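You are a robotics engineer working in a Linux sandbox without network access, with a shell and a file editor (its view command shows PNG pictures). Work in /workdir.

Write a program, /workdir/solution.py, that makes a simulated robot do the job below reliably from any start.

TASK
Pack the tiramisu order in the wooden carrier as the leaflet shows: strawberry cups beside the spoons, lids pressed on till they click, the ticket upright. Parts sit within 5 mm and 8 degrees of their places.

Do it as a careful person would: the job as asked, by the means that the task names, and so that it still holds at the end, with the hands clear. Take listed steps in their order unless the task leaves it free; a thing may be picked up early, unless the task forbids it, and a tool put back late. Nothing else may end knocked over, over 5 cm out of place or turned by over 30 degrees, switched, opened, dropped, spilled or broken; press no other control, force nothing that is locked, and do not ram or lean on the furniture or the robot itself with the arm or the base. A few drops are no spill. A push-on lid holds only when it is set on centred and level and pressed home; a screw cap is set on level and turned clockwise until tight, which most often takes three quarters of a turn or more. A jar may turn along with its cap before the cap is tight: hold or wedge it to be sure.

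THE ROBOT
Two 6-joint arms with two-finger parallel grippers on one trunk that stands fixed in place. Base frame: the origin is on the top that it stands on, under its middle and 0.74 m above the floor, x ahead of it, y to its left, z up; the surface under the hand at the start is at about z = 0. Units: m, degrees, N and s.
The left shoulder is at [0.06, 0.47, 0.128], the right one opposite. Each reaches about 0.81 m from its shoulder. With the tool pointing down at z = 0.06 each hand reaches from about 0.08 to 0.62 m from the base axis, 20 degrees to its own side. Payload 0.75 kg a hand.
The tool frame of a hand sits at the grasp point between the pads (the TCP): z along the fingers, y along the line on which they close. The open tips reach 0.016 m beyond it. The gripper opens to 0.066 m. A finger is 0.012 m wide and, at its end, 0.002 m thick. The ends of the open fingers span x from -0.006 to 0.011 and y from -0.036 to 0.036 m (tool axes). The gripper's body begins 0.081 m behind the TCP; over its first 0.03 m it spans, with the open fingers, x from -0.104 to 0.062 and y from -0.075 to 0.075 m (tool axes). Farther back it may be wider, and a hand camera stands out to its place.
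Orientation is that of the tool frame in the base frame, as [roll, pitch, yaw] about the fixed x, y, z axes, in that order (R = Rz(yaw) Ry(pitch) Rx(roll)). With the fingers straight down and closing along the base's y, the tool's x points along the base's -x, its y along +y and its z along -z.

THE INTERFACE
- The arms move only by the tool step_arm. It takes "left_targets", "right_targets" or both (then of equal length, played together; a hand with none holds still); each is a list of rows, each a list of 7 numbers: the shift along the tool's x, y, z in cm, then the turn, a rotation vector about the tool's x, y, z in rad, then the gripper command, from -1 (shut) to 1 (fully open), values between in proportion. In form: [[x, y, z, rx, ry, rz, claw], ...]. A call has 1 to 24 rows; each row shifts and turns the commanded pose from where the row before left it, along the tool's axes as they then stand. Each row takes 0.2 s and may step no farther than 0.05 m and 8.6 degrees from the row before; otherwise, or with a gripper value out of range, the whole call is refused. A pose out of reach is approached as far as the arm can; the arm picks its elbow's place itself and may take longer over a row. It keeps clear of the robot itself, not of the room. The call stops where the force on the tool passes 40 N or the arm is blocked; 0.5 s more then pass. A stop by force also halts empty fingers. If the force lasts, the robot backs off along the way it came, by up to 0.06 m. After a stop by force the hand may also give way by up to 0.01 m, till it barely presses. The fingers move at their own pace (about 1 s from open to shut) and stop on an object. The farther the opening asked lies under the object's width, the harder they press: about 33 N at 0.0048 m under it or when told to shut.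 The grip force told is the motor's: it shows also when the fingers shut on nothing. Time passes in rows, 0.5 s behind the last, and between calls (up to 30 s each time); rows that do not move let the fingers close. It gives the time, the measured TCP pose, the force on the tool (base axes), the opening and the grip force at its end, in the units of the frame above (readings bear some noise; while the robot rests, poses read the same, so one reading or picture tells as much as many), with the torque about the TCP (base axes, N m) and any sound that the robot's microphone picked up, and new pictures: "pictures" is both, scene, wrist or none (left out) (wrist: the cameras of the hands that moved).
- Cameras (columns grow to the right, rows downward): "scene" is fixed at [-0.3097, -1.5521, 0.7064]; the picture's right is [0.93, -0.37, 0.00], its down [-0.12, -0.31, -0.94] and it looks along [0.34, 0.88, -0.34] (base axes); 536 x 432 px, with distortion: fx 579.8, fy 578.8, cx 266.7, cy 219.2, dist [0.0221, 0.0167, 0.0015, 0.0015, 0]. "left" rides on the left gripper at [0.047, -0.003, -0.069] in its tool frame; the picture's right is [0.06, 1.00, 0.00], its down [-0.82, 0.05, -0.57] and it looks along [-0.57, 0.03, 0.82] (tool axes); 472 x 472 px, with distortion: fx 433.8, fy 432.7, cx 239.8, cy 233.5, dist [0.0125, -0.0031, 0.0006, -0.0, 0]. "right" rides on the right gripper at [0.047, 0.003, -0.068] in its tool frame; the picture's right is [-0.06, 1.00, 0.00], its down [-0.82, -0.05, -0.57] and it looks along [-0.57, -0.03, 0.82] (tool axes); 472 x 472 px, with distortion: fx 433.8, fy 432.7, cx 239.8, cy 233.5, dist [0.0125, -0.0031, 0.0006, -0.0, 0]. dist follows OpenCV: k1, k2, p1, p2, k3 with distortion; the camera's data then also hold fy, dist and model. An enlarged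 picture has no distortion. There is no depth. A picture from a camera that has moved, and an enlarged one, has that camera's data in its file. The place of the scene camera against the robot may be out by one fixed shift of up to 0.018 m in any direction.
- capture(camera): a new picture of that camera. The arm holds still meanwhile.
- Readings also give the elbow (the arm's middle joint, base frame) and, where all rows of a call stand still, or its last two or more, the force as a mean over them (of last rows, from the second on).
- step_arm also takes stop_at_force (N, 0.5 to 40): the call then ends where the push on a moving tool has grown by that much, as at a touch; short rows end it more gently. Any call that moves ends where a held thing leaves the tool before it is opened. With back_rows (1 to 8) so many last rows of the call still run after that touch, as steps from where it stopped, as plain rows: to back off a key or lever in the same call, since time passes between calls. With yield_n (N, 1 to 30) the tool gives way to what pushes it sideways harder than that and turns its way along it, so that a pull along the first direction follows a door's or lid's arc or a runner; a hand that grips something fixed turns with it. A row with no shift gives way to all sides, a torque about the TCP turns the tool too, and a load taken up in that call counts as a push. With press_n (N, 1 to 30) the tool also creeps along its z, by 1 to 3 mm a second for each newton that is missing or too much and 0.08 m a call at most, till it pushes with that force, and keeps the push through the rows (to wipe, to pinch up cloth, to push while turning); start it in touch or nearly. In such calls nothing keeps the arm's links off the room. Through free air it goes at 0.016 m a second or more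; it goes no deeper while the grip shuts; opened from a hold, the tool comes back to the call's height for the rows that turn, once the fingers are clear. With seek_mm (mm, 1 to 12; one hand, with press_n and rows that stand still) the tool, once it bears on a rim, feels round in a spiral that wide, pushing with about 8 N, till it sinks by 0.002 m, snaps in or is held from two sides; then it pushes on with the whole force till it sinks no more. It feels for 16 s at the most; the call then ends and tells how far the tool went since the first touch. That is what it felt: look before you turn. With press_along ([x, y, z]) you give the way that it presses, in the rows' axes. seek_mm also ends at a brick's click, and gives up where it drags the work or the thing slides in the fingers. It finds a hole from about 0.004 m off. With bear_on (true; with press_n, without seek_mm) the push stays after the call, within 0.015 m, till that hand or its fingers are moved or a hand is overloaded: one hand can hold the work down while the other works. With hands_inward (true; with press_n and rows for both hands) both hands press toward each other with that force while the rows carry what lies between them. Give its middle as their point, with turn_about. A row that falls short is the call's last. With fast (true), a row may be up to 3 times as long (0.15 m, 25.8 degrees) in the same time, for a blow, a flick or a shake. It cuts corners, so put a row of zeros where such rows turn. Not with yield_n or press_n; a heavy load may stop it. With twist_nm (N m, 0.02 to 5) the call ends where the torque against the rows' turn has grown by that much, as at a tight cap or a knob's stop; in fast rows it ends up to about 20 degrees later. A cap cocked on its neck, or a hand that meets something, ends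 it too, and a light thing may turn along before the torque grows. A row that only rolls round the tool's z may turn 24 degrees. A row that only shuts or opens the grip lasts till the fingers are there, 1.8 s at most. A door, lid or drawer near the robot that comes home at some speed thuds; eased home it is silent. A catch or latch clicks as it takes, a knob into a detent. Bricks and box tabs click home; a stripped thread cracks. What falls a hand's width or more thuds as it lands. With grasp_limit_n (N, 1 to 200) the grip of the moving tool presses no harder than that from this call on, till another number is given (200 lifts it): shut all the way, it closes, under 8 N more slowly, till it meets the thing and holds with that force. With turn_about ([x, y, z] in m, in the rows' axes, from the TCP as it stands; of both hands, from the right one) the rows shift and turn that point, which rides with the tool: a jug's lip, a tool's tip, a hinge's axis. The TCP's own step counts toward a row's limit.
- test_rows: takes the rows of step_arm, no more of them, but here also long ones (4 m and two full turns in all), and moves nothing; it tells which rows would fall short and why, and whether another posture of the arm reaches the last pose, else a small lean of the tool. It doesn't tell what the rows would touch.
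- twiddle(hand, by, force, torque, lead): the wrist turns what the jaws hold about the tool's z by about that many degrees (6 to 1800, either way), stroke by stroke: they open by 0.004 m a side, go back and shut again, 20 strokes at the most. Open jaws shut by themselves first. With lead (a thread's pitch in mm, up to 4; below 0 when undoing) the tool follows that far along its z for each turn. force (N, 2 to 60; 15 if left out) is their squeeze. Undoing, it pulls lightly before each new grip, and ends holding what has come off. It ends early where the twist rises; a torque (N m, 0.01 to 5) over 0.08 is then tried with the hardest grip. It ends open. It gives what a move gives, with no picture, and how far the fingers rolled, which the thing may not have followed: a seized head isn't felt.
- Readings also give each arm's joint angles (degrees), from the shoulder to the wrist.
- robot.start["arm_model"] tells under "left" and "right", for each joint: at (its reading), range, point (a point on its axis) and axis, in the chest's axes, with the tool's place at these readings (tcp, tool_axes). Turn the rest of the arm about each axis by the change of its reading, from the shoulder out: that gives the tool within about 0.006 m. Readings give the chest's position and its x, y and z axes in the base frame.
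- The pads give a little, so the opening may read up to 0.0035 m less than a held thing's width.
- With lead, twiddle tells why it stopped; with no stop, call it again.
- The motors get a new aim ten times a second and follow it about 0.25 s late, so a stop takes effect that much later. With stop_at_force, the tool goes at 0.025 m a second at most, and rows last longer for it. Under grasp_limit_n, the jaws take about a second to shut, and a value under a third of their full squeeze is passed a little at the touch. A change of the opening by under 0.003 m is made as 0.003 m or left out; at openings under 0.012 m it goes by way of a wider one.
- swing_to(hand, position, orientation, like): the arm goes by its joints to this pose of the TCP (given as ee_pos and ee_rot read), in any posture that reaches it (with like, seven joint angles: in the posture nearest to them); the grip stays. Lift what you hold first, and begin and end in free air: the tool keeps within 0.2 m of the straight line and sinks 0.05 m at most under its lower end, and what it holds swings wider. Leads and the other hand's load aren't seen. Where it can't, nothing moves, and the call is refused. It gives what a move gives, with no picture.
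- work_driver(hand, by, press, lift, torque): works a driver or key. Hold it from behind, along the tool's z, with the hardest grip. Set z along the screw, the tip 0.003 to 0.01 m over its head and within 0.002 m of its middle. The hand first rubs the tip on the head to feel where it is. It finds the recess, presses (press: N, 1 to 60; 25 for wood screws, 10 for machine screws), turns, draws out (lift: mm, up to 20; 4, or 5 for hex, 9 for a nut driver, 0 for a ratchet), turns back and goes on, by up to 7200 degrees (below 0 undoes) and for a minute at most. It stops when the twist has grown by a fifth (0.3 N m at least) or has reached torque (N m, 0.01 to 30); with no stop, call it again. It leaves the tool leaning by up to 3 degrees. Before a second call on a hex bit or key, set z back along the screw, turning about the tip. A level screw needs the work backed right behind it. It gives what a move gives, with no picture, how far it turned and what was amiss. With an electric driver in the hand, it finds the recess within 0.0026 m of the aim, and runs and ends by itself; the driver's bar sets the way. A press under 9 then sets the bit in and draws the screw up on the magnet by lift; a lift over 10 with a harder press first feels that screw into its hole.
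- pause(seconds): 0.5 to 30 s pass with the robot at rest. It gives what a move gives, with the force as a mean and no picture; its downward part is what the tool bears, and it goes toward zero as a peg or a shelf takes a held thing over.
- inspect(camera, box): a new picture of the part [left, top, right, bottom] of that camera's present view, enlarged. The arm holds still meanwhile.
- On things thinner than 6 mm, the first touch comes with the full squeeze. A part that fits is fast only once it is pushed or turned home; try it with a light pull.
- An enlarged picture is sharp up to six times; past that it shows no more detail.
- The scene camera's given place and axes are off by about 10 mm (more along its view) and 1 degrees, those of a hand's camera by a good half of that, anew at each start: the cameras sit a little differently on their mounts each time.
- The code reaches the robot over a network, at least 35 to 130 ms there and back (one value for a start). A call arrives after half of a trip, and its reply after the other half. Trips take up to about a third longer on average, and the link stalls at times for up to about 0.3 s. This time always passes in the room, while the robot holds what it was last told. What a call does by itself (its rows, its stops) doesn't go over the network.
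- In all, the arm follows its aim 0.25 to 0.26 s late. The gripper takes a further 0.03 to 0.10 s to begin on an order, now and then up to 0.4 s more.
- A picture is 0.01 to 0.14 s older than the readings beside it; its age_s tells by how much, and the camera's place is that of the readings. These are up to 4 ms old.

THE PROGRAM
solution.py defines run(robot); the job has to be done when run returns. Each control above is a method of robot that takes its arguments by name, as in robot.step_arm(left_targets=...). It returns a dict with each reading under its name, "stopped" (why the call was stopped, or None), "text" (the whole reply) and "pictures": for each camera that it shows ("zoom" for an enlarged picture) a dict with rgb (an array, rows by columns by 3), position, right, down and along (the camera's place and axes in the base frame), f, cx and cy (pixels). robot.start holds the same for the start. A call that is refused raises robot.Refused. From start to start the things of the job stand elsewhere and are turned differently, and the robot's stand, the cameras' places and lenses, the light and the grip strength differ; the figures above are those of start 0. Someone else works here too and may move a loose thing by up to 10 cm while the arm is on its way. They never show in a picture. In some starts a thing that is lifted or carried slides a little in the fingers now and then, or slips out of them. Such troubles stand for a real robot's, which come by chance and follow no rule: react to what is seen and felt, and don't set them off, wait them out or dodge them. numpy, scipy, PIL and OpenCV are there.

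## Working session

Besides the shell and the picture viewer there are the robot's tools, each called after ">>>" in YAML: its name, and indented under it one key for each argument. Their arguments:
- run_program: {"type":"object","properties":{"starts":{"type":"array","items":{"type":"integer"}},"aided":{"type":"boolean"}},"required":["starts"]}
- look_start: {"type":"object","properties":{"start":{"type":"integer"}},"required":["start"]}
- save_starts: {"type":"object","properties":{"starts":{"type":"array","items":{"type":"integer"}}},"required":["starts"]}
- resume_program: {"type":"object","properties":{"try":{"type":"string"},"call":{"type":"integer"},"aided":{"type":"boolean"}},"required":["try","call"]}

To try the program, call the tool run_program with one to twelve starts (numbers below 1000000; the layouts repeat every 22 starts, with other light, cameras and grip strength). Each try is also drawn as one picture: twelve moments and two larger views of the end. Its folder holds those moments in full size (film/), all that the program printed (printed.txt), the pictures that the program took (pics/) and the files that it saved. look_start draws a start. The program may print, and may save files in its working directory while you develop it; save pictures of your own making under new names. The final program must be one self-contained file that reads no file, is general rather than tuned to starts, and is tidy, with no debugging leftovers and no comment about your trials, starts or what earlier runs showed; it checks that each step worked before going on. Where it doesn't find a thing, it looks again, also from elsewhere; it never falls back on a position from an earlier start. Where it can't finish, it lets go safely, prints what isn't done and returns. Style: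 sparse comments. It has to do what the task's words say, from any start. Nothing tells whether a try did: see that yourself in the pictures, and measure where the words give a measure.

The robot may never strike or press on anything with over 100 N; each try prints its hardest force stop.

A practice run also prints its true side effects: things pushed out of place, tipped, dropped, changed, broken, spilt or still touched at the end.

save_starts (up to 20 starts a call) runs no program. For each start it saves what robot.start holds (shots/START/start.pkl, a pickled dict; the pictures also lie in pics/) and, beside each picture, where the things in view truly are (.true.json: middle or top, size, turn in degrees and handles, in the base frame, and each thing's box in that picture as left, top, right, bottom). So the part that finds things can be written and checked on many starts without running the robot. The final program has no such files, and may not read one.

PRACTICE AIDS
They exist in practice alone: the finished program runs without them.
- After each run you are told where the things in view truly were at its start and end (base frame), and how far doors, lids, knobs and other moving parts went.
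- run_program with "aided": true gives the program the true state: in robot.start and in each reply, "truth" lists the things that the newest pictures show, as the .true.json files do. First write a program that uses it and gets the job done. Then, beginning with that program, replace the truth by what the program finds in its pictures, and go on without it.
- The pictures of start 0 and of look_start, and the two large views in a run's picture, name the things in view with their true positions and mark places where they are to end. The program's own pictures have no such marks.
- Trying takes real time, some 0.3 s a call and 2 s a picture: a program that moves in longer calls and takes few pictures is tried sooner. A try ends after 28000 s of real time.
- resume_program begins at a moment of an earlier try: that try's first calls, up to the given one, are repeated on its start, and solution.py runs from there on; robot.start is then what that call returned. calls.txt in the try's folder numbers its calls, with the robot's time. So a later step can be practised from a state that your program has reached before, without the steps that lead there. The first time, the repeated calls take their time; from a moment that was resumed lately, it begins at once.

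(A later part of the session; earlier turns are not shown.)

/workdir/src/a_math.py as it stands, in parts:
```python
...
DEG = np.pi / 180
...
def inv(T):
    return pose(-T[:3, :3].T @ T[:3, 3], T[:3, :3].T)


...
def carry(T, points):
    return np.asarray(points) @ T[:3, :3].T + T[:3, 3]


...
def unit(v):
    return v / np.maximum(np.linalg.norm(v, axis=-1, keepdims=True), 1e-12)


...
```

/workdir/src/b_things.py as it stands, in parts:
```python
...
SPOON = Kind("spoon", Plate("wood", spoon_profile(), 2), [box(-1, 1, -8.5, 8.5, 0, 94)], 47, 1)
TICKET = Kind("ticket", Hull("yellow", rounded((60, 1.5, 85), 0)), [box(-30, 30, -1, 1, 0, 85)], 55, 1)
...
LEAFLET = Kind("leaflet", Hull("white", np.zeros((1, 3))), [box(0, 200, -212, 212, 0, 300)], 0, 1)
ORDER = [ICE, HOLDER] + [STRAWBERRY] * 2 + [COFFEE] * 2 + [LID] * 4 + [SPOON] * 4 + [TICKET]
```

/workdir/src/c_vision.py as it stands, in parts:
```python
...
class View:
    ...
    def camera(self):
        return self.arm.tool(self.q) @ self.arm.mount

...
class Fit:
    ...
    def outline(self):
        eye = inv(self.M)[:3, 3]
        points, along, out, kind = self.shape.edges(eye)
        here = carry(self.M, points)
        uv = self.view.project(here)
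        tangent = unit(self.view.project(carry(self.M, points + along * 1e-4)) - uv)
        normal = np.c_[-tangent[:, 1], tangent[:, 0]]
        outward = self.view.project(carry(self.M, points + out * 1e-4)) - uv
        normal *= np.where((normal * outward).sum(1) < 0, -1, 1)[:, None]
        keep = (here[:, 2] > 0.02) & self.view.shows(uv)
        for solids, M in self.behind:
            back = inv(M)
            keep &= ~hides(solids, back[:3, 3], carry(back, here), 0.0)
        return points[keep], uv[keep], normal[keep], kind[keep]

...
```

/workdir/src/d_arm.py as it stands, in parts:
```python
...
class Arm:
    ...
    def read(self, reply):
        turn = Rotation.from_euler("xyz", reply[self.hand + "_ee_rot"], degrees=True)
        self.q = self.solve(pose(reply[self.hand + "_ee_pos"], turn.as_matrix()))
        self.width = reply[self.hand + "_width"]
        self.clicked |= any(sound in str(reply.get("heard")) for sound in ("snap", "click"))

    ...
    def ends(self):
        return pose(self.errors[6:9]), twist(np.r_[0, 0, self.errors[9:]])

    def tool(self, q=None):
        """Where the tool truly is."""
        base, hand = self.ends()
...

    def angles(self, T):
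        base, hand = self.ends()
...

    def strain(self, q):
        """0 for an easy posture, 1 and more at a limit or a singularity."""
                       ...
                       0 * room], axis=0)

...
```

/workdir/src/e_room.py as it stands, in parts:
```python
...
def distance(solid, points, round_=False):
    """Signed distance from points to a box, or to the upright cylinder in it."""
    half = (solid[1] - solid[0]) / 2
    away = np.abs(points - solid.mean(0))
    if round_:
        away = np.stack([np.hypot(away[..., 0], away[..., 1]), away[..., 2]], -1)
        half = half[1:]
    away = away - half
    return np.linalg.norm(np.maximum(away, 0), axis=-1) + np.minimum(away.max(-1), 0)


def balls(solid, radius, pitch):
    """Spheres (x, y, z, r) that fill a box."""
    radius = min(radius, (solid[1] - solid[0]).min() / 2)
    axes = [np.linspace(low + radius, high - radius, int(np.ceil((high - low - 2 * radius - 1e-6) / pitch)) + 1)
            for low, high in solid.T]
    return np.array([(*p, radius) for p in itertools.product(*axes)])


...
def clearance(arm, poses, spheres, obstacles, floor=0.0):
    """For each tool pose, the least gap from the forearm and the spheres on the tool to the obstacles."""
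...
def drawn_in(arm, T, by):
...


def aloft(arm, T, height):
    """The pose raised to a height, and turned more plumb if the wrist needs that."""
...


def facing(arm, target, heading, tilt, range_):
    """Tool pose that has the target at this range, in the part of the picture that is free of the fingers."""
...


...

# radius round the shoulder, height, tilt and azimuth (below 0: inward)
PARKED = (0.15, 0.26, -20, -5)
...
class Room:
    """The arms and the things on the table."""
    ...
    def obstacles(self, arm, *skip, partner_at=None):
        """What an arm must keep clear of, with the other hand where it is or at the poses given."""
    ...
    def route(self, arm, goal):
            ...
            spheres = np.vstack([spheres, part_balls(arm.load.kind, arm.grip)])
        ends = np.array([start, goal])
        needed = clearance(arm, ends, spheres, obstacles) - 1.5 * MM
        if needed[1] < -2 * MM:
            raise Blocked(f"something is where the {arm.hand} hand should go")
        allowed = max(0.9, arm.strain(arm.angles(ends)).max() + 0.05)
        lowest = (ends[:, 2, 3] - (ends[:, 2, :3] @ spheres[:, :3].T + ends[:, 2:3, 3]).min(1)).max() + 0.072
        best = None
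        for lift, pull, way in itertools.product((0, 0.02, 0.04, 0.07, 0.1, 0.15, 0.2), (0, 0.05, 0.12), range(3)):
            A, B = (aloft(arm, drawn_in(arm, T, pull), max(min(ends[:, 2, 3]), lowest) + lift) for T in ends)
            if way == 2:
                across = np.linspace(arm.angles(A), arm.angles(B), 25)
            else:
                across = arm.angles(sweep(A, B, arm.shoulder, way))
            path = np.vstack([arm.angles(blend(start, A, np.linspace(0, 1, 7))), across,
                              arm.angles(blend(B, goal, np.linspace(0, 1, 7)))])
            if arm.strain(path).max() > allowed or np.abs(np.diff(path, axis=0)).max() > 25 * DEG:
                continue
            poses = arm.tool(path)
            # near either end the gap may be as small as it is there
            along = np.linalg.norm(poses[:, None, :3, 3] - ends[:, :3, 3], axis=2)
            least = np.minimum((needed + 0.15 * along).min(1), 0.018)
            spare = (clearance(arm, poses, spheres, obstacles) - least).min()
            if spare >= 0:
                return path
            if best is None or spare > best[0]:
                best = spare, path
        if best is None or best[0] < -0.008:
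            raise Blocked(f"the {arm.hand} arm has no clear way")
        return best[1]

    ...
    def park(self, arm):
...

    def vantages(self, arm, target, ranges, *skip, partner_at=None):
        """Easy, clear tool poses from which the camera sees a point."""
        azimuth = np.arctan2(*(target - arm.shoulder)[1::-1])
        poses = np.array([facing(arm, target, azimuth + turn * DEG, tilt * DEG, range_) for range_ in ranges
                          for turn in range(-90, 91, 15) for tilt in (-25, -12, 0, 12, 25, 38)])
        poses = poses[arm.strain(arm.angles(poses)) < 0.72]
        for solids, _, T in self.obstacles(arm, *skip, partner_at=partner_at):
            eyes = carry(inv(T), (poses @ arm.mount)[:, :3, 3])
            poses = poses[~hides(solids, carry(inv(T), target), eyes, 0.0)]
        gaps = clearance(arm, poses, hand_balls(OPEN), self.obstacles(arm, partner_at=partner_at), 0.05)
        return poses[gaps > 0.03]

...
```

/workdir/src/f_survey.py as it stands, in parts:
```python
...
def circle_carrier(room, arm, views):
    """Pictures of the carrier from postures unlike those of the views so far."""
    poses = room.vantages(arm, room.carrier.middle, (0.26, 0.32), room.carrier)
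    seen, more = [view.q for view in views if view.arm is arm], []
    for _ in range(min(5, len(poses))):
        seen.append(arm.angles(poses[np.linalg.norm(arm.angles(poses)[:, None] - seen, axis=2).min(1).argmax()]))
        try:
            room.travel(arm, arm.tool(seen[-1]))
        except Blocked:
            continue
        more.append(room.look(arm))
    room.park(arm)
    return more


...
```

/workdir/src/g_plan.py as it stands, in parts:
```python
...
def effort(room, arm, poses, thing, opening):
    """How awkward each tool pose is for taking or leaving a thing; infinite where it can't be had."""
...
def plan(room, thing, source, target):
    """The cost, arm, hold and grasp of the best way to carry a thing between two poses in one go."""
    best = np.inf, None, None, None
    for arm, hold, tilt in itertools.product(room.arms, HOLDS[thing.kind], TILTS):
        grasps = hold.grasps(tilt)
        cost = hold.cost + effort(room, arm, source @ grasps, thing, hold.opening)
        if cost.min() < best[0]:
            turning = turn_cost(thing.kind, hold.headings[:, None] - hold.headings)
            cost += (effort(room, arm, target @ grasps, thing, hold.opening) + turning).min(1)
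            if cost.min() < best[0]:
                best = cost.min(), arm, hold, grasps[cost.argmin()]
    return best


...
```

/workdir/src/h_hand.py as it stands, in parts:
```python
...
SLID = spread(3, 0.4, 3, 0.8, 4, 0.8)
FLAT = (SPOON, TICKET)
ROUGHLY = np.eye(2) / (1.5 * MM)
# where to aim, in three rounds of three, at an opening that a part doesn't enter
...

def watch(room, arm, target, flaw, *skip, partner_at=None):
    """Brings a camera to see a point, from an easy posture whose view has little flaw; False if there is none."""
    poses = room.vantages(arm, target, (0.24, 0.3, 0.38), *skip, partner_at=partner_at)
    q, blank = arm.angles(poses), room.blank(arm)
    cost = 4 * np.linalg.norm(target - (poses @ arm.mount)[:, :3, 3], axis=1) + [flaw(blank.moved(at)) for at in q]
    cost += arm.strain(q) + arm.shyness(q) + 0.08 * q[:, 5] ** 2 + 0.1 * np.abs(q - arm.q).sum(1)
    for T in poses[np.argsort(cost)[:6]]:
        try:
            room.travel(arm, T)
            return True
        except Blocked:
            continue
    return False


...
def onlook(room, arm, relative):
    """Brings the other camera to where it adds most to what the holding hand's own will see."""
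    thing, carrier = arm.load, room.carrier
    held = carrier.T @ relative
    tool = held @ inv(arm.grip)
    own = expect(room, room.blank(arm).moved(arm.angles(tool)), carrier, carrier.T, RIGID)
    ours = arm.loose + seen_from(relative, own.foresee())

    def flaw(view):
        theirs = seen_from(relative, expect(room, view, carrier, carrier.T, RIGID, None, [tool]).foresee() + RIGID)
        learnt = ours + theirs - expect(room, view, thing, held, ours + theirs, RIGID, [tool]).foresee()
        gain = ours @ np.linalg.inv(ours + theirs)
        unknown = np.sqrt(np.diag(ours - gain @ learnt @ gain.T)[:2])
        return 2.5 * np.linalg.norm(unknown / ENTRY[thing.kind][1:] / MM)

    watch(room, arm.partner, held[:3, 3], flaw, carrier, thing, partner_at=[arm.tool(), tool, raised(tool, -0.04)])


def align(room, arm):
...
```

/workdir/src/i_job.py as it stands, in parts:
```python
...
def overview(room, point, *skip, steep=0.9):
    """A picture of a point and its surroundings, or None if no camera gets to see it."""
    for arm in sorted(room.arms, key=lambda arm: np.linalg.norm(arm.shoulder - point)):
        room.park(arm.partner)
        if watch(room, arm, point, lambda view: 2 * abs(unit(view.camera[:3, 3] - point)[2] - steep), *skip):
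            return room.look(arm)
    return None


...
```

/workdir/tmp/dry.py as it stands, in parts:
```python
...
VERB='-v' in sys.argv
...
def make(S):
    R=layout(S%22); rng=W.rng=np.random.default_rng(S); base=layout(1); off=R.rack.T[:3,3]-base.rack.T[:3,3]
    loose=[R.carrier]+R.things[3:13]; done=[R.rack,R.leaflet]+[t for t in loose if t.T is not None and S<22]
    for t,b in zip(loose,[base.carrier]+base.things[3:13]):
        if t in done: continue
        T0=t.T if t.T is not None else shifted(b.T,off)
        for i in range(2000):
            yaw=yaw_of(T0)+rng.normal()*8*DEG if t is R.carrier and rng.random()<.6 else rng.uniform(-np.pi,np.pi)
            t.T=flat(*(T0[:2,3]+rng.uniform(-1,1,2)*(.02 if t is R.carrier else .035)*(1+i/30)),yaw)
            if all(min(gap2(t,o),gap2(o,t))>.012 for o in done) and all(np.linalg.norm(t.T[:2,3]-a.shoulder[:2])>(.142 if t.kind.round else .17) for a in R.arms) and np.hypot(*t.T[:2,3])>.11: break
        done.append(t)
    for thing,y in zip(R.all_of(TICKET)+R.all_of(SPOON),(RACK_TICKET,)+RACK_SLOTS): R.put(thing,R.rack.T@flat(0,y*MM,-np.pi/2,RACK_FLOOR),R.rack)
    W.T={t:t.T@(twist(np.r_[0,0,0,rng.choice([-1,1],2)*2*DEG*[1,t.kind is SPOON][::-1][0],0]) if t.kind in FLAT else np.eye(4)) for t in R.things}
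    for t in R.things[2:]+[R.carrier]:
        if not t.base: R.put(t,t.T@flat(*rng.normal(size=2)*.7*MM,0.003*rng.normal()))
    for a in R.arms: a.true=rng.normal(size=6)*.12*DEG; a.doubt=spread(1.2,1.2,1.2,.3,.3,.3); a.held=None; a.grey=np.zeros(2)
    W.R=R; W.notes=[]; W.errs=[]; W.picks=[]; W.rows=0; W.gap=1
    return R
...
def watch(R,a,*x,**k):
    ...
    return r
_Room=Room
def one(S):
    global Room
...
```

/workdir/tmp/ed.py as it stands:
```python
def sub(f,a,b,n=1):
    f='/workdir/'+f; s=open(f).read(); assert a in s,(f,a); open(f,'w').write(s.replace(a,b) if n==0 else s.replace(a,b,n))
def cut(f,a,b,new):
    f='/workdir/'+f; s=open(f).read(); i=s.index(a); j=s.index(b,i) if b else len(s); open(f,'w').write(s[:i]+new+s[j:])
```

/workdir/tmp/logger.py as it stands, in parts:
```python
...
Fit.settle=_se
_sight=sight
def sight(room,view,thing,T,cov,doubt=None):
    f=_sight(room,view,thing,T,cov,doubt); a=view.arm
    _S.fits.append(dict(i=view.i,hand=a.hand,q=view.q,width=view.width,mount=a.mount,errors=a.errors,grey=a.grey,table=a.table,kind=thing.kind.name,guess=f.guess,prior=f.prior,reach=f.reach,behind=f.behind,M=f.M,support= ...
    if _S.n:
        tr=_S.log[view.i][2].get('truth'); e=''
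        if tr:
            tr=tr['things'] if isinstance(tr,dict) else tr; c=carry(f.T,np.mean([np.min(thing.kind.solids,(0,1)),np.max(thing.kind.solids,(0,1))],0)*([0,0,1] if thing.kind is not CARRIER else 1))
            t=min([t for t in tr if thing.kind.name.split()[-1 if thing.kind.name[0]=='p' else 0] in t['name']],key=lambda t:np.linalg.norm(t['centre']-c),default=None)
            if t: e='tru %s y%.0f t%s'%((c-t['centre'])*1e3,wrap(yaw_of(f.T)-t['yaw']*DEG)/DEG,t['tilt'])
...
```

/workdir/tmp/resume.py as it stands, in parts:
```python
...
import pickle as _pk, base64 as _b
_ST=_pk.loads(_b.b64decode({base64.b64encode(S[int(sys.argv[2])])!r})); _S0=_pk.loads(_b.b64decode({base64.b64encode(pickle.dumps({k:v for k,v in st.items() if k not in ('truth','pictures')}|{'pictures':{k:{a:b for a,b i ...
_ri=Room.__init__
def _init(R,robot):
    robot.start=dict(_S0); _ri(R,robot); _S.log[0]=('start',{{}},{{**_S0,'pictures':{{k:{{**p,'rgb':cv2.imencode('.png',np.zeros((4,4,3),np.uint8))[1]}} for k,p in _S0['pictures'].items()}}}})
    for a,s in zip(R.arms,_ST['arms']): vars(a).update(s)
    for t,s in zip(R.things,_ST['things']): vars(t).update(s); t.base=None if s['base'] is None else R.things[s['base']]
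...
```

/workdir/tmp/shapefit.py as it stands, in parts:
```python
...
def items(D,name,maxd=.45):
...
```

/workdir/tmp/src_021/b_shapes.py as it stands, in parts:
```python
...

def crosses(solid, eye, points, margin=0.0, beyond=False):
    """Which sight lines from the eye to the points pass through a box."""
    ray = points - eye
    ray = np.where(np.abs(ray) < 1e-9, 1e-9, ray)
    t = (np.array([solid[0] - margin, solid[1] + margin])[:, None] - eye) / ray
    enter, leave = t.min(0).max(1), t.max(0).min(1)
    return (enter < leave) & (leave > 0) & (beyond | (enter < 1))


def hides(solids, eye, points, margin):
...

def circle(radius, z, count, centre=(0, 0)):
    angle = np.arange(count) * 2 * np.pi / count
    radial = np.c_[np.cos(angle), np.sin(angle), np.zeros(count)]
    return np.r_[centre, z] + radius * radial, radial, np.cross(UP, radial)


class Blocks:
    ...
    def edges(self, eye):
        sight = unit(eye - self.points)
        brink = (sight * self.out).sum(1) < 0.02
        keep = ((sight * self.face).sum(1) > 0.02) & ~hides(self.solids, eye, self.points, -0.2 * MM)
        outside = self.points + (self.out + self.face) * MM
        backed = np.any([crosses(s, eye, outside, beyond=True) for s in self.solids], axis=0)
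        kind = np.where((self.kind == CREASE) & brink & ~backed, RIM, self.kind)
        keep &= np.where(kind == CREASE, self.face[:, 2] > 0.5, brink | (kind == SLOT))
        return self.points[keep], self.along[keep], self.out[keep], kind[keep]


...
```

```bash
cd /workdir; cat > /tmp/e3.py <<'E'
exec(open('/workdir/tmp/ed.py').read())
cut('src/e_room.py','    def vantages','        gaps = clear','''    def vantages(self, arm, target, ranges, partner_at=None):
        """Easy, clear tool poses from which the camera faces a point."""
        azimuth = np.arctan2(*(target - arm.shoulder)[1::-1])
        poses = np.array([facing(arm, target, azimuth + turn * DEG, tilt * DEG, range_) for range_ in ranges
                          for turn in range(-90, 91, 15) for tilt in (-25, -12, 0, 12, 25, 38)])
        poses = poses[arm.strain(arm.angles(poses)) < 0.72]
''')
sub('src/f_survey.py','(0.26, 0.32), room.carrier)','(0.26, 0.32))')
sub('src/h_hand.py','flaw, *skip, partner_at=None)','flaw, partner_at=None)')
sub('src/h_hand.py','(0.24, 0.3, 0.38), *skip, partner_at=partner_at)','(0.24, 0.3, 0.38), partner_at)')
sub('src/h_hand.py','flaw, carrier, thing, partner_at=[','flaw, [')
sub('src/i_job.py','''    for arm in sorted(room.arms, key=lambda arm: np.linalg.norm(arm.shoulder - point)):
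        room.park(arm.partner)
        if watch(room, arm, point, lambda view: 2 * abs(unit(view.camera[:3, 3] - point)[2] - steep), *skip):
''','''    def flaw(view):
        eye = view.camera[:3, 3]
        hidden = any(hides(solids, carry(inv(T), eye), carry(inv(T), [point]), 0.0)
                     for solids, _, T in room.obstacles(view.arm, *skip))
        return 2 * abs(unit(eye - point)[2] - steep) + 3 * hidden

    for arm in sorted(room.arms, key=lambda arm: np.linalg.norm(arm.shoulder - point)):
        room.park(arm.partner)
        if watch(room, arm, point, flaw):
''')
sub('tmp/dry.py',"_Room=Room\n","""_sight=sight
def sight(R,v,t,T,cov,doubt=None):
    f=_sight(R,v,t,T,cov,doubt)
    if VERB and '-f' in sys.argv:
        M=v.true[t]; e=inv(M)@f.M; c=v.camera
        print('      ',sys._getframe(1).f_code.co_name,v.arm.hand[0],t.kind.name[:6],f.count,e[:3,3]*1e3,np.sqrt(np.diag(f.cov))[:3]*1e3,'eye',(inv(M)[:3,3]*1e3).round())
    return f
_Room=Room
""")
E
python3 /tmp/e3.py; export OMP_NUM_THREADS=1 OPENBLAS_NUM_THREADS=1; (python3 tmp/dry.py -v -f 15 > /tmp/d15.txt &  python3 tmp/dry.py -v -f 0 > /tmp/d0.txt; wait); grep -A24 "^ice0\|^lid1" /tmp/d15.txt; tail -1 /tmp/d15.txt;  grep -A24 "^tic0" /tmp/d0.txt | head -30; tail -2 /tmp/d0.txt
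```

```text
ice0 l+0
       pick l ice pa 61 [ 0.18 -0.15  0.29] [0.49 0.11 0.32] eye [ 44.   3. 128.]
       regard l ice pa 52 [-0.44 -0.06 -0.27] [0.66 0.2  0.2 ] eye [46.  3. 95.]
       track r carrie 306 [-0.27 -0.06 -0.34] [0.14 0.07 0.13] eye [-239.   37.  229.]
       track r carrie 281 [-0.1  -0.14  0.1 ] [0.14 0.07 0.13] eye [-239.   37.  229.]
       regard l ice pa 52 [-0.14 -0.04 -0.09] [0.65 0.2  0.2 ] eye [46.  3. 95.]
       align l carrie 10 [-2.63 -2.84  2.82] [1.29 1.29 1.22] eye [ 47.  -0. 153.]
       align r ice pa 64 [ 1.51 -0.15 -1.05] [0.86 0.31 0.86] eye [-239.   40.  171.]
   entry [-1.91 -0.39]
       track r carrie 204 [-0.14 -0.22 -0.08] [0.16 0.1  0.23] eye [-239.   37.  229.]
       regard l ice pa 52 [ 0.03 -0.06 -0.04] [0.65 0.2  0.2 ] eye [46.  3. 95.]
       align l carrie 0 [-2.63 -2.94  2.8 ] [1.23 1.23 1.22] eye [ 45.   3. 101.]
       align r ice pa 35 [ 2.28  0.01 -2.38] [1.38 0.31 1.28] eye [-239.   36.  221.]
       track l carrie 158 [ 0.08  0.05 -0.06] [0.11 0.07 0.16] eye [107.  41. 231.]
       measure l ice pa 96 [-0.01 -0.06 -0.45] [0.21 0.13 0.4 ] eye [107.  41. 226.]
pot0 l+0
       pick l pot ho 105 [ 0.02  0.01 -0.08] [0.13 0.08 0.28] eye [-45.  -3. 161.]
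       regard l pot ho 49 [-0.1  -0.01 -0.01] [0.1  0.11 0.25] eye [-43.  -2. 120.]
       track r carrie 172 [-0.16  0.04 -0.24] [0.17 0.13 0.25] eye [-273.  -33.  170.]
       track r carrie 148 [ 0.17  0.09 -0.1 ] [0.18 0.2  0.33] eye [-273.  -33.  170.]
       regard l pot ho 50 [ 0.06  0.07 -0.06] [0.1  0.1  0.25] eye [-43.  -2. 120.]
       align l carrie 0 [-2.33 -2.11  2.82] [1.34 1.34 1.22] eye [ 43.   0. 179.]
       align r pot ho 232 [-0.16  0.09 -0.34] [0.36 0.1  0.14] eye [273.  31. 108.]
   entry [-0.1   0.09]
       track r carrie 367 [ 0.    0.19 -0.06] [0.15 0.07 0.1 ] eye [-273.  -33.  170.]
--
lid1 r+40
       pick r lid 56 [ 0.02 -0.04 -0.01] [0.16 0.18 0.13] eye [ 57. -63.  72.]
       regard r lid 80 [-0.04 -0.07  0.1 ] [0.14 0.16 0.09] eye [ 59. -64.  41.]
       track l carrie 111 [1.1  1.13 1.25] [0.66 0.51 0.92] eye [234.  -7. 221.]
       track l carrie 112 [1.11 0.66 1.7 ] [0.65 0.49 0.9 ] eye [234.  -7. 221.]
       regard r lid 80 [0.09 0.01 0.07] [0.14 0.16 0.09] eye [ 59. -64.  41.]
       align r carrie 38 [ 2.22  4.49 -1.65] [1.   1.32 0.95] eye [  6.  34. 121.]
       align l lid 65 [-0.28  4.01  2.94] [0.92 1.32 1.02] eye [-173.  -82.  141.]
   entry [2.08 4.58]
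       track l carrie 108 [1.49 0.79 1.67] [0.66 0.5  0.91] eye [234.  -7. 221.]
       regard r lid 80 [-0.04 -0.09  0.05] [0.14 0.16 0.09] eye [ 59. -64.  41.]
       align r carrie 18 [ 2.58  4.63 -1.71] [1.06 1.33 0.93] eye [  3.  33. 115.]
       align l lid 62 [0.3  3.61 3.69] [0.97 1.25 1.09] eye [-174.  -86.  148.]
   entry [2.99 4.27]
       track l carrie 110 [1.45 0.86 1.97] [0.68 0.52 0.95] eye [234.  -7. 221.]
       regard r lid 80 [-0.06  0.04 -0.1 ] [0.14 0.16 0.09] eye [ 59. -64.  41.]
       align r carrie 26 [ 2.7   4.75 -1.83] [1.05 1.32 0.94] eye [  4.  33. 117.]
       align l lid 62 [0.36 3.82 3.97] [0.94 1.23 1.1 ] eye [-173.  -86.  145.]
   entry [2.12 4.03]
       track l carrie 220 [ 0.06 -0.12  0.31] [0.18 0.12 0.39] eye [220.  46. 310.]
       track l carrie 218 [ 0.03 -0.22  0.45] [0.18 0.12 0.39] eye [220.  46. 310.]
       regard r lid 80 [ 0.11 -0.08 -0.02] [0.14 0.16 0.09] eye [ 59. -64.  41.]
       align r carrie 37 [ 2.18  4.15 -1.59] [1.01 1.32 0.95] eye [  6.  34. 120.]
       align l lid 54 [0.98 4.18 2.08] [0.67 1.25 0.87] eye [-146. -130.  230.]
   entry [2.56 3.82]
    TROUBLE lid3 the lid won't go in
tic0 l+8
       pick l ticket 55 [-0.74 -0.67 -1.41] [1.86 0.88 1.18] eye [-56. -26. 179.]
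       regard l ticket 54 [ 0.83  0.03 -3.01] [4.33 0.12 2.37] eye [-52.  -2. 140.]
       track r carrie 39 [ 0.23  0.82 -0.78] [0.42 0.96 0.62] eye [  31. -117.  147.]
       track r carrie 38 [ 0.24  0.87 -0.95] [0.43 1.01 0.65] eye [  31. -117.  147.]
       regard l ticket 55 [ 1.16  0.19 -2.54] [4.24 0.12 2.33] eye [-52.  -2. 140.]
       align l carrie 21 [-1.63  3.48 -1.87] [1.5  1.41 1.32] eye [-54. 103. 195.]
       align r ticket 76 [ 0.07 -0.55  0.02] [0.22 0.58 0.22] eye [  34. -221.   91.]
   entry [0.41 1.88]
       track r carrie 39 [ 0.25  0.9  -0.86] [0.43 1.01 0.65] eye [  31. -117.  147.]
       regard l ticket 56 [ 1.56  0.04 -1.86] [4.36 0.11 2.34] eye [-52.  -2. 140.]
       align l carrie 28 [-1.63  3.49 -1.87] [1.49 1.39 1.32] eye [-50. 102. 190.]
       align r ticket 69 [ 0.13 -0.99  0.3 ] [0.23 0.6  0.22] eye [  31. -220.   97.]
   entry [0.63 2.25]
       track r carrie 41 [-0.01  0.15 -0.52] [0.39 0.63 0.37] eye [  31. -117.  147.]
       regard l ticket 57 [ 2.3   0.02 -1.03] [3.9  0.11 1.58] eye [-52.  -2. 140.]
       align l carrie 19 [-1.64  3.49 -1.87] [1.49 1.4  1.32] eye [-52. 103. 191.]
       align r ticket 72 [-0.03 -0.59  0.22] [0.23 0.61 0.24] eye [  31. -221.   95.]
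   entry [1.52 2.06]
       track r carrie 105 [-0.3   0.34 -0.14] [0.17 0.47 0.38] eye [  95. -120.  229.]
       track r carrie 102 [ 0.1   0.14 -0.38] [0.16 0.47 0.39] eye [  95. -120.  229.]
       regard l ticket 57 [ 1.88  0.06 -1.02] [3.89 0.11 1.56] eye [-52.  -2. 140.]
       align l carrie 46 [-1.27  3.75 -1.86] [1.5  1.41 1.33] eye [-52. 105. 196.]
       align r ticket 76 [ 0.33 -1.62  0.88] [0.45 0.92 0.73] eye [  95. -227.  175.]
   entry [0.46 2.02]
--
tic0 l-8
       pick l ticket 63 [ 0.49  0.55 -1.41] [0.58 0.64 1.14] eye [ 37.  26. 191.]
       regard l ticket 65 [ 0.13  0.13 -0.71] [0.4  0.11 2.53] eye [ 34.   1. 154.]
       track r carrie 119 [-0.54  0.64 -1.25] [0.41 0.55 0.81] eye [194. -43. 229.]
0 (72s, 2159 rows, C 328,59,-90) l+0 l+0 r+16 r+0 l+0 r+24 r+16 r+0 r+32 r-24 l+40 l+32 l+24 l+16 l+8 l-8 | tic2.0 tic2.4 tic2.2 tic2.1 tic1.6 tic2.7 tic3.8 tic3.2 tic1.4 
    TROUBLE tic0 the ticket won't go in
```

```bash
cd /workdir; sed -i 's/a.true=rng.normal(size=6)\*.12\*DEG/a.true=rng.normal(size=6)*.045*DEG/' tmp/dry.py; export OMP_NUM_THREADS=1 OPENBLAS_NUM_THREADS=1; python3 -m cProfile -s cumtime tmp/dry.py 16 2>&1 | head -60 | cut -c1-150
```

```text
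16 (74s, 2089 rows, C 299,129,-81) l+0 l+0 l+32 l-40 r+16 l-8 l+24 r-40 r+16 r+48 r+32 l+8 l+0 l+0 l+0 l+0 |  
    TROUBLE str0 the left arm has no clear way
         23308339 function calls (23291561 primitive calls) in 74.530 seconds

   Ordered by: cumulative time

   ncalls  tottime  percall  cumtime  percall filename:lineno(function)
    388/1    0.006    0.000   74.534   74.534 {built-in method builtins.exec}
        1    0.000    0.000   74.534   74.534 dry.py:1(<module>)
        1    0.000    0.000   73.740   73.740 dry.py:109(one)
        1    0.000    0.000   73.727   73.727 i_job.py:163(run)
       15    0.000    0.000   73.629    4.909 dry.py:92(pack)
       15    0.000    0.000   73.629    4.909 i_job.py:125(pack)
       16    0.004    0.000   53.078    3.317 i_job.py:75(bring)
       16    0.036    0.002   37.211    2.326 h_hand.py:150(place)
       37    0.036    0.001   34.674    0.937 dry.py:97(watch)
       37    0.026    0.001   34.638    0.936 h_hand.py:13(watch)
     3615    1.587    0.000   29.387    0.008 e_room.py:63(clearance)
  2043481   29.323    0.000   29.323    0.000 {method 'reduce' of 'numpy.ufunc' objects}
    97740    4.758    0.000   21.810    0.000 e_room.py:4(distance)
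   327668    7.948    0.000   21.320    0.000 b_shapes.py:13(crosses)
     2016    0.326    0.000   20.603    0.010 c_vision.py:174(outline)
       15    0.001    0.000   20.236    1.349 h_hand.py:86(onlook)
5911/4219    0.028    0.000   19.505    0.005 {built-in method builtins.any}
   123285    0.363    0.000   18.697    0.000 b_shapes.py:22(hides)
   755491    0.324    0.000   17.338    0.000 {method 'max' of 'numpy.ndarray' objects}
   755491    0.213    0.000   17.014    0.000 _methods.py:41(_amax)
       22    0.000    0.000   16.699    0.759 i_job.py:7(overview)
      684    0.054    0.000   16.505    0.024 h_hand.py:94(flaw)
     1383    0.031    0.000   15.386    0.011 c_vision.py:148(foresee)
       99    0.003    0.000   14.591    0.147 e_room.py:201(travel)
       61    0.041    0.001   14.023    0.230 g_plan.py:49(plan)
     2874    0.183    0.000   13.991    0.005 g_plan.py:31(effort)
       99    0.034    0.000   12.232    0.124 e_room.py:166(route)
     3654    0.029    0.000   10.641    0.003 i_job.py:9(flaw)
       17    0.001    0.000   10.023    0.590 h_hand.py:144(approach)
       12    0.011    0.001    9.194    0.766 i_job.py:42(require)
       12    0.000    0.000    9.183    0.765 i_job.py:22(search)
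       15    0.008    0.001    9.077    0.605 i_job.py:61(check)
       30    0.001    0.000    9.068    0.302 i_job.py:67(<genexpr>)
     1001    0.210    0.000    8.154    0.008 b_shapes.py:71(edges)
    81586    0.165    0.000    7.536    0.000 i_job.py:11(<genexpr>)
       20    0.000    0.000    7.520    0.376 i_job.py:66(<genexpr>)
      221    0.001    0.000    7.235    0.033 dry.py:102(sight)
      221    0.006    0.000    7.234    0.033 f_survey.py:19(sight)
      221    0.038    0.000    6.983    0.032 dry.py:69(settle)
    14665    0.012    0.000    6.651    0.000 {built-in method builtins.min}
       29    0.000    0.000    6.635    0.229 i_job.py:133(<lambda>)
   672106    0.297    0.000    6.585    0.000 {method 'min' of 'numpy.ndarray' objects}
   672106    0.185    0.000    6.288    0.000 _methods.py:45(_amin)
       30    0.000    0.000    6.059    0.202 h_hand.py:160(<genexpr>)
       15    0.046    0.003    6.058    0.404 h_hand.py:123(lower)
   189715    1.279    0.000    5.996    0.000 _linalg.py:2623(norm)
       30    0.002    0.000    5.779    0.193 h_hand.py:104(align)
       37    0.017    0.000    4.528    0.122 e_room.py:213(vantages)
      187    0.004    0.000    4.042    0.022 e_room.py:222(blank)
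      187    0.006    0.000    4.038    0.022 c_vision.py:16(__init__)
     8490    0.075    0.000    3.790    0.000 e_room.py:156(obstacles)
       16    0.000    0.000    3.777    0.236 i_job.py:96(stops)
      187    2.129    0.011    3.636    0.019 c_vision.py:25(develop)
```

```bash
cd /workdir; cat > /tmp/e4.py <<'E'
exec(open('/workdir/tmp/ed.py').read())
cut('src/b_shapes.py','def crosses','def circle','''def hides(solids, eye, points, margin=0.0, beyond=False):
    """Which sight lines from the eye to the points, or on beyond them, pass through any of the boxes."""
    ray = np.ascontiguousarray((points - eye).T)
    t = (np.array(solids) + [[-margin], [margin]] - eye)[..., None] / np.where(np.abs(ray) < 1e-9, 1e-9, ray)
    enter, leave = t.min(1).max(1), t.max(1).min(1)
    return ((enter < leave) & (leave > 0) & (beyond | (enter < 1))).any(0)


''')
sub('src/b_shapes.py','np.any([crosses(s, eye, outside, beyond=True) for s in self.solids], axis=0)','hides(self.solids, eye, outside, beyond=True)')
sub('src/c_vision.py','carry(back, here), 0.0)','carry(back, here))')
sub('src/i_job.py','[point]), 0.0)','[point]))')
cut('src/e_room.py','    half = (solid[1]','def balls','''    half = (solid[1] - solid[0]) / 2
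    x, y, z = (np.abs(points[..., axis] - middle) for axis, middle in enumerate(solid.mean(0)))
    away = np.array([np.hypot(x, y) - half[0], z - half[2]] if round_ else [x - half[0], y - half[1], z - half[2]])
    return np.sqrt((np.maximum(away, 0) ** 2).sum(0)) + np.minimum(away.max(0), 0)


''')
sub('src/e_room.py','''            if best is None or spare > best[0]:''','''            if DBG: print(lift,pull,way,'spare',round(spare*1e3),np.argmin(clearance(arm, poses, spheres, obstacles) - least))
            if best is None or spare > best[0]:''')
sub('src/e_room.py','''                continue
            poses = arm.tool(path)''','''                if DBG: print(lift,pull,way,'strain',arm.strain(path).max(),arm.strain(path).argmax(),path[arm.strain(path).argmax()]/DEG,np.abs(np.diff(path, axis=0)).max()/DEG)
                continue
            poses = arm.tool(path)''')
E
cp src/e_room.py /tmp/e_room_before.py; python3 /tmp/e4.py; grep -n "crosses" src/*.py; cat > tmp/t35.py <<'E'
exec(open('/workdir/tmp/dry.py').read().split("if __name__")[0])
DBG=False; _route=Room.route
def route(R,a,g):
    global DBG
    try: return _route(R,a,g)
    except Blocked as e:
        if sys._getframe(2).f_code.co_name=='watch': raise
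        print('BLOCKED',e,a.q/DEG,a.angles(g)/DEG,a.tool()[:3,3],g[:3,3]); DBG=True
        try: _route(R,a,g)
        except Blocked: pass
        os._exit(0)
Room.route=route
print(one(int(sys.argv[1])))
E
python3 -u tmp/t35.py 16 | head -45
```

```text
BLOCKED the left arm has no clear way [-80.35 -30.17  31.58 -31.58  83.36  82.04] [-62.73 -65.89  84.25  31.04  57.3  -70.44] [ 0.06 -0.12  0.1 ] [0.35 0.09 0.14]
0 0 0 spare -11 29
0 0 1 strain 2.253673514758811 18 [ -73.17  -15.39    0.      0.99  137.02 -178.14] 347.986859596222
0 0 2 spare -18 28
0 0.05 0 spare -31 6
0 0.05 1 strain 2.3560190021897065 18 [ -73.2   -16.62    0.      1.    138.25 -178.14] 347.9778217808221
0 0.05 2 spare -31 6
0 0.12 0 spare -65 5
0 0.12 1 strain 1.6291233427528165 18 [ -73.23  -42.69   48.47    0.72  115.84 -178.6 ] 350.9423737657328
0 0.12 2 spare -65 5
0.02 0 0 spare -10 29
0.02 0 1 strain 2.3506309034580704 18 [ -73.17  -16.55    0.      1.01  138.18 -178.11] 347.78447081122664
0.02 0 2 spare -16 28
0.02 0.05 0 spare -31 6
0.02 0.05 1 strain 2.459766139134837 18 [ -73.2   -17.86    0.      1.02  139.49 -178.1 ] 347.7541814889213
0.02 0.05 2 spare -31 6
0.02 0.12 0 spare -65 5
0.02 0.12 1 strain 1.626175487580251 18 [ -73.23  -42.97   46.26    0.73  118.34 -178.56] 350.6960661729989
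0.02 0.12 2 spare -65 5
0.04 0 0 strain 1.1091392516071892 6 [-80.35 -26.56  12.29 -31.59  96.73  73.85] 14.16238468883268
0.04 0 1 strain 2.4858068358623804 18 [ -73.17  -18.18    0.      1.04  139.8  -178.07] 347.4957774009156
0.04 0 2 strain 1.1091392516071892 6 [-80.35 -26.56  12.29 -31.59  96.73  73.85] 5.89477812992776
0.04 0.05 0 spare -31 6
0.04 0.05 1 strain 2.6040732413827947 18 [ -73.2   -19.6     0.      1.06  141.22 -178.06] 347.43384746413005
0.04 0.05 2 spare -31 6
0.04 0.12 0 spare -65 5
0.04 0.12 1 strain 1.6215074848196762 18 [ -73.23  -43.1    42.68    0.76  122.06 -178.51] 350.3156347637263
0.04 0.12 2 spare -65 5
0.07 0 0 strain 1.4705882352941178 5 [-80.35 -21.74   0.   -32.28 103.07  69.85] 14.2776130057237
0.07 0 1 strain 2.6839001938464406 18 [ -73.17  -20.55    0.      1.1   142.18 -177.99] 347.0365015261587
0.07 0 2 strain 1.4705882352941178 5 [-80.35 -21.74   0.   -32.28 103.07  69.85] 13.147819121843062
0.07 0.05 0 spare -31 6
0.07 0.05 1 strain 2.814785014656256 18 [ -73.2   -22.13    0.      1.12  143.75 -177.98] 346.92100327799324
0.07 0.05 2 spare -31 6
0.07 0.12 0 spare -65 5
0.07 0.12 1 strain 1.612879778681133 18 [ -73.23  -42.56   35.99    0.82  128.21 -178.4 ] 349.60368501304384
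0.07 0.12 2 spare -65 5
0.1 0 0 strain 1.4705882352941178 4 [-80.35 -22.11   0.   -32.33 103.38  69.64] 13.554981611449561
0.1 0 1 strain 2.876014561596294 18 [ -73.17  -22.86    0.      1.16  144.49 -177.92] 346.54261149981005
0.1 0 2 strain 1.4705882352941178 4 [-80.35 -22.11   0.   -32.33 103.38  69.64] 13.554981611449561
0.1 0.05 0 spare -31 6
0.1 0.05 1 strain 3.0181959156691036 18 [ -73.2   -24.57    0.      1.19  146.19 -177.89] 346.3650417732646
0.1 0.05 2 spare -31 6
0.1 0.12 0 spare -65 5
0.1 0.12 1 strain 2.2210218244132904 17 [-72.81 -38.92  23.65  -5.29 136.63 170.29] 348.5444118524693Traceback (most recent call last):
  File "/workdir/tmp/t35.py", line 13, in <module>
    print(one(int(sys.argv[1])))
    ~~~~~^^^^^^^^^^^^^^^^^^^^^^^
BrokenPipeError: [Errno 32] Broken pipe
```

```bash
cd /workdir; sed -i '/if DBG/d' src/e_room.py; cat > /tmp/e5.py <<'E'
exec(open('/workdir/tmp/ed.py').read())
cut('src/e_room.py','        for lift, pull, way in','            if way == 2','''        for detour, way in itertools.product(DETOURS, range(3)):
            A, B = (aloft(arm, drawn_in(arm, T, pull), max(min(ends[:, 2, 3]), lowest) + lift)
                    for T, (lift, pull) in zip(ends, detour))
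''')
sub('src/e_room.py','''# radius round the shoulder''','''# how far a way is lifted and drawn in at either end: plain ones first, then an assortment
DETOURS = [[end, end] for end in itertools.product((0, 0.02, 0.04, 0.07, 0.1, 0.15), (0, 0.05))]
DETOURS += list(np.random.default_rng(0).random((70, 2, 2)) ** 2 * (0.2, 0.14))
# radius round the shoulder''')
E
python3 /tmp/e5.py; export OMP_NUM_THREADS=1 OPENBLAS_NUM_THREADS=1; time timeout 570 python3 tmp/dry.py 16 0 15 17 18 9 22-39
```

```text
16 (47s, 1982 rows, C 299,129,-81) l+0 l+0 l+32 r+16 l-8 l+24 r-40 r+16 r+48 r+32 l+8 l+0 l+0 l+0 l+0 |  
0 (41s, 1903 rows, C 325,59,-90) l+0 l+0 r+16 r+0 l+0 r+24 r+16 r+0 r+32 r-24 l+40 l+32 l+24 l+16 l+8 |  
15 (29s, 1895 rows, C 383,44,79) l+0 l+0 r-32 r+40 r+8 r+16 r+32 r+40 r+8 r-24 l+0 l+0 l+0 l+0 l+0 |  
17 (39s, 2062 rows, C 404,-13,-94) l+16 l+24 r+8 r+0 r+24 r+16 r+8 r+0 r+24 r-24 l+40e r+0 l+48e l+48e l-40e l+40e l+40e l-48 |  
    TROUBLE spo2 the spoon isn't where it was
    TROUBLE spo3 the spoon isn't where it was
18 (38s, 1747 rows, C 305,-18,-88) l+0 l+8 r+0 r+0 r+8 r+0 r+0 r+0 r+8 r-8 l+40e l+40e l+32e l+32e l+24 |  
9 (34s, 1886 rows, C 332,79,178) l+0 l+0 r+8 r+32 r+16 r+40 r+8 r+32 r+16 r-32 l+0 l+0 l+0 l+0 l-16 |  
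22 (33s, 1893 rows, C 308,65,-100) l+0 l+0 r+8 r+0 l-8 l+32 r+8 r+0 r+40 r-24 l+32 l+16 l+8 l+0 l+8 | spo1.0 
23 (41s, 1945 rows, C 355,61,51) l+0 l+0 r-48 r-32 l+0 r+8 r-40 r+32 r+16 r+8 l+0 l+0 l+0 l+8 l-8 |  
24 (41s, 1945 rows, C 342,80,-87) l+0 l+0 l+24 r+8 l+24 r+32 r+24 r+8 r+40 r-24 l+32 l+32 l+24 l+16 l+8 |  
25 (33s, 1709 rows, C 278,-27,-88) l+0 l+8 r+0 r+0 r+8 r+0 r+0 r+0 r+8 r+0 l+40e l+32e l+32e l+32e l+16 |  
26 (25s, 1989 rows, C 256,74,126) l+0 l+0 r+8 r+32 r+0 r+16 r+8 r+32 r+0 r-16 l+0 l+0 l+0 l+0 l+0 |  
27 (30s, 1863 rows, C 288,74,-67) l+0 l-8 r+16 r+0 l+16 r+16 r+16 r+0 r+32 r+16 l+32 l+32 l+32 l+16e l+0 |  
28 (29s, 1843 rows, C 320,-18,139) l+0 l+8 r+0 r+8 r+0 r+8 r+0 r+16 r-24 r-24 l+0 l+0 l+0 l+0 l+24 |  
29 (31s, 1986 rows, C 311,91,-92) l+0 l+0 r-24 r+8 l+32 l+24 l+24 r+8 r+40 r-32 l+24 l+16 l+8 l+0 l+0 |  
30 (27s, 1994 rows, C 295,78,-78) l+0 l+0 r+16 r+0 l+0 r+24 r+16 r+0 r+32 r+16 l-32 l-24 l-24 l-16 l+0 |  
31 (42s, 1933 rows, C 338,79,-155) l+0 l+0 r+8 r+24 r+24 l+16 r+8 r+24 r+24 r+40 l+0 l+0 l+0 l+0 l-40 |  
32 (27s, 1727 rows, C 307,-8,-85) l+0 l+0 r+0 r+0 r+16 r+0 r+0 r+0 r+16 r+0 l+40e l+32e l+32e l+32e l+16 |  
33 (30s, 1948 rows, C 322,79,-92) l+0 l+0 r+16 r+8 l+16 l+24 r+24 r+8 r+40 r-24 l+32 l+24 l+16 l+0 l+8 |  
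34 (29s, 1923 rows, C 293,86,-108) l+0 l+0 r+8 r+8 l-8 l+24 r+16 r+8 r+40 r-32 l+16 l+8 l+0 l+0 l+0 |  
35 (28s, 1975 rows, C 383,95,-74) l+0 l-8 l+32 r+16 l+0 r+32 r+40 r+16 r+48 r-32 l+24e l+40 l+32 l+32 l+8 |  
36 (30s, 1880 rows, C 379,73,-96) l+0 l+0 r+40 r+8 l+8 r+32 r-32 r+8 r+48 r+32 l+40 l+32 l+24 l+16 l+24 |  
37 (31s, 1898 rows, C 364,53,58) l+0 l+0 l+32 r-40 r+8 r+8 r+40 r-32 r+16 r+8 l+0 l+0 l+0 l+8 l+0 |  
38 (35s, 1941 rows, C 315,110,-80) l-8 l+0 l+24 r+8 l+0 l+24 r-40 r+8 r+48 r+32 l+16 l+8 l+0 l+0 l+0 |  
39 (30s, 1944 rows, C 390,-20,-92) l+16 l+16 r+8 r+0 r+24 r+8 r+8 r+0 r+24 r-24 l+40e r+0 l+48e l+48e l-40e l+40e l+48 |  
    TROUBLE spo2 the spoon isn't where it was
real	6m48.870s
user	9m39.019s
sys	0m16.170s
```

```bash
cd /workdir; cat > /tmp/e6.py <<'E'
exec(open('/workdir/tmp/ed.py').read())
sub('src/g_plan.py','''        cost = hold.cost + effort(room, arm, source @ grasps, thing, hold.opening)
''','''        end_on = (thing.kind in FLAT) * np.exp(-((tilt / DEG + 35) / 14) ** 2)  # as its camera would see it
        cost = hold.cost + end_on + effort(room, arm, source @ grasps, thing, hold.opening)
''')
sub('src/h_hand.py','FLAT = (SPOON, TICKET)\n','')
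sub('src/b_things.py','ORDER = [','FLAT = (SPOON, TICKET)\nORDER = [')
sub('tmp/resume.py',"_S0=_pk.loads","_S0=_pk.loads")
sub('tmp/resume.py',"robot.start=dict(_S0); _ri(R,robot)","robot.start=dict(_S0,pictures={{k:{{**p,'rgb':np.full((472,472,3),99,np.uint8)}} for k,p in _S0['pictures'].items()}}); _ri(R,robot)")
E
python3 /tmp/e6.py; export OMP_NUM_THREADS=1 OPENBLAS_NUM_THREADS=1; time timeout 570 python3 tmp/dry.py 17 8 39 40-58; python3 build.py; python3 tmp/undef.py; python3 build.py tmp/logger.py
```

```text
17 (31s, 2052 rows, C 404,-13,-94) l+16 l+24 r+8 r+0 r+24 r+16 r+8 r+0 r+24 r-24 l+40e r+0 l+48e l+48e l+40e l+40e l+40e l-48 |  
    TROUBLE spo2 the spoon isn't where it was
    TROUBLE spo3 the spoon isn't where it was
8 (32s, 1874 rows, C 311,75,-84) l+0 l+0 r+16 r+0 l-8 r+24 r+16 r+0 r+40 r+24 l+32 l+24 l+24 l+16 l+0 |  
39 (39s, 1931 rows, C 390,-20,-92) l+16 l+16 r+8 r+0 r+24 r+8 r+8 r+0 r+24 r-24 l+40e r+0 l+48e l+48e l+40e l+40e l+48 |  
    TROUBLE spo2 the spoon isn't where it was
40 (30s, 1759 rows, C 324,-35,70) l+8 l+16 r+0 r+8 r+0 r+0 r+0 r+8 r+0 r-8 l+0 l+0 l+0 l+8 l+0 |  
41 (25s, 1969 rows, C 318,120,96) l+0 l+0 r-32 r+48 r+16 l+16 r+32 r+48 r+16 r-40 l+0 l+0 l+0 l+0 l+0 |  
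42 (25s, 1815 rows, C 268,-8,-22) l+0 l+0 r+8 r+0 r+8 r-16 r+8 r+0 r+8 r+0 l+16 l+24 l+32 l+40 l+0 |  
43 (26s, 1935 rows, C 286,109,-164) l+0 l+0 r+8 r+32 l+8 l+24 r+8 r+24 r+24 r+40 l+0 l+0 l+0 l+0 l+0 |  
44 (38s, 1849 rows, C 320,77,-89) l+0 l+0 r+16 r+8 l-8 r+32 r+24 r+8 r+40 r+24 l+32 l+24 l+16 l+8 l+0 |  
45 (24s, 1996 rows, C 381,88,180) l+0 l+0 r+16 l+48 l+8 l+32 r+16 l+40 r+24 r+40 l+0 l+0 l+0 l+0 l+24 | ice0.8 
46 (35s, 1998 rows, C 330,85,-152) l+0 l+0 r+8 l+32 l+16 l+32 r+8 r+24 r+24 r+40 l+0 l+0 l+0 l+0 l+40 |  
47 (22s, 1794 rows, C 288,-38,91) l+0 l+8 r+0 r+8 r+0 r-8 r+0 r+8 r+0 r+16 l+0 l+0 l+0 l+0 l+0 |  
48 (23s, 1896 rows, C 275,73,161) l+0 l+0 r+0 r+24 r+0 r+24 r+0 l+32 r+0 r+24 l+0 l+0 l+0 l+0 l+0 |  
49 (24s, 1865 rows, C 299,85,112) l+0 l+0 r+16 r+40 r+0 r+24 r+16 r+32 r+0 r-24 l+0 l+0 l+0 l+0 l+0 |  
50 (24s, 1830 rows, C 310,20,120) l+0 l+0 r+0 r+24 r+0 r+8 r+0 r+24 r-8 r-16 l+0 l+0 l+0 l+0 l+0 |  
51 (25s, 1958 rows, C 300,90,-69) l+0 l+0 r+24 r+0 l+24 l+16 r+24 r+8 r+40 r-24 l+32 l+32 l+24 l+16 l+0 |  
52 (31s, 1837 rows, C 312,55,27) l+0 l+0 r+32 r+16 l-8 l-8 l-8 l-8 r+0 r+32 r+16 r+16 r+0 l+0 l+0 l+0 l+8 l+0 |  
    TROUBLE cof0 the left arm has no clear way
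    TROUBLE cof0 the left arm has no clear way
    TROUBLE cof0 the left arm has no clear way
53 (22s, 1918 rows, C 324,97,172) l+0 l-8 r+8 r+32 r+16 l+24 r+8 r+32 r+16 r+40 l+0 l+0 l+0 l+0 l+0 |  
54 (26s, 1724 rows, C 294,2,-92) l+0 l+0 r+0 r+0 r+16 r+8 r+0 r+0 r+16 r-16 l+40e l+32e l+24e l+24e l+16 |  
55 (25s, 1936 rows, C 293,78,134) l+0 l+0 r+8 r+32 r+0 l+8 r+8 r+32 r+0 r+24 l+0 l+0 l+0 l+0 l+0 | spo0.8 
56 (28s, 1933 rows, C 322,89,-174) l+0 l+0 r+8 r+32 l+0 l+24 r+8 r+24 r+16 r+40 l+0 l+0 l+0 l+0 l+16 |  
57 (26s, 1908 rows, C 383,88,-71) l+0 l+0 l+32 r+16 l+0 r+32 r+40 r+16 r+48 r-32 l+24e l+24e l+24e l+16e l+8 | tic1.0 
58 (30s, 1928 rows, C 353,67,-93) l+0 l+0 r+24 r+8 l+8 r+32 r+24 r+8 r+40 r-24 l+40 l+32 l+24 l+16 l+16 |  
undefined set()
used once []
long []
real	5m21.731s
user	8m44.137s
sys	0m14.331s
```

```bash
cd /workdir; export OMP_NUM_THREADS=1 OPENBLAS_NUM_THREADS=1; (python3 tmp/dry.py -v -f 17 > /tmp/d17.txt & python3 -u tmp/t35.py 52 > /tmp/d52.txt; wait); grep -A7 "^spo2" /tmp/d17.txt | head -20; cat /tmp/d52.txt
```

```text
spo2 l+48e
       pick l spoon 15 [ 0.66 -0.41  0.12] [2.24 2.22 0.77] eye [-79.  26. 143.]
  * TROUBLE spo2 the spoon isn't where it was
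spo2 l+40e
       pick l spoon 35 [ 0.57 -0.22 -0.32] [1.94 1.13 0.6 ] eye [ 91.  31. 148.]
       regard l spoon 54 [ 0.01 -0.08 -0.12] [2.05 0.21 0.3 ] eye [ 82.   2. 116.]
       track r carrie 148 [ 0.12  0.19 -0.24] [0.11 0.77 0.5 ] eye [ 129. -239.  149.]
       track r carrie 136 [ 0.06 -0.17  0.06] [0.11 0.8  0.51] eye [ 129. -239.  149.]
       regard l spoon 55 [-0.01  0.04 -0.14] [2.   0.2  0.29] eye [ 82.   2. 116.]
       align l carrie 0 [ 0.6  -1.25  0.01] [1.45 1.55 1.34] eye [ 29. -25. 171.]
       align r spoon 91 [ 0.19 -0.86 -0.47] [0.21 1.48 0.88] eye [-16. 217.  94.]
BLOCKED the left arm has no clear way [-73.16 -60.72  59.93   0.12  90.6   83.36] [-78.44 -51.23  65.61  -7.01  79.76 -58.15] [0.19 0.04 0.2 ] [0.13 0.01 0.09]
```

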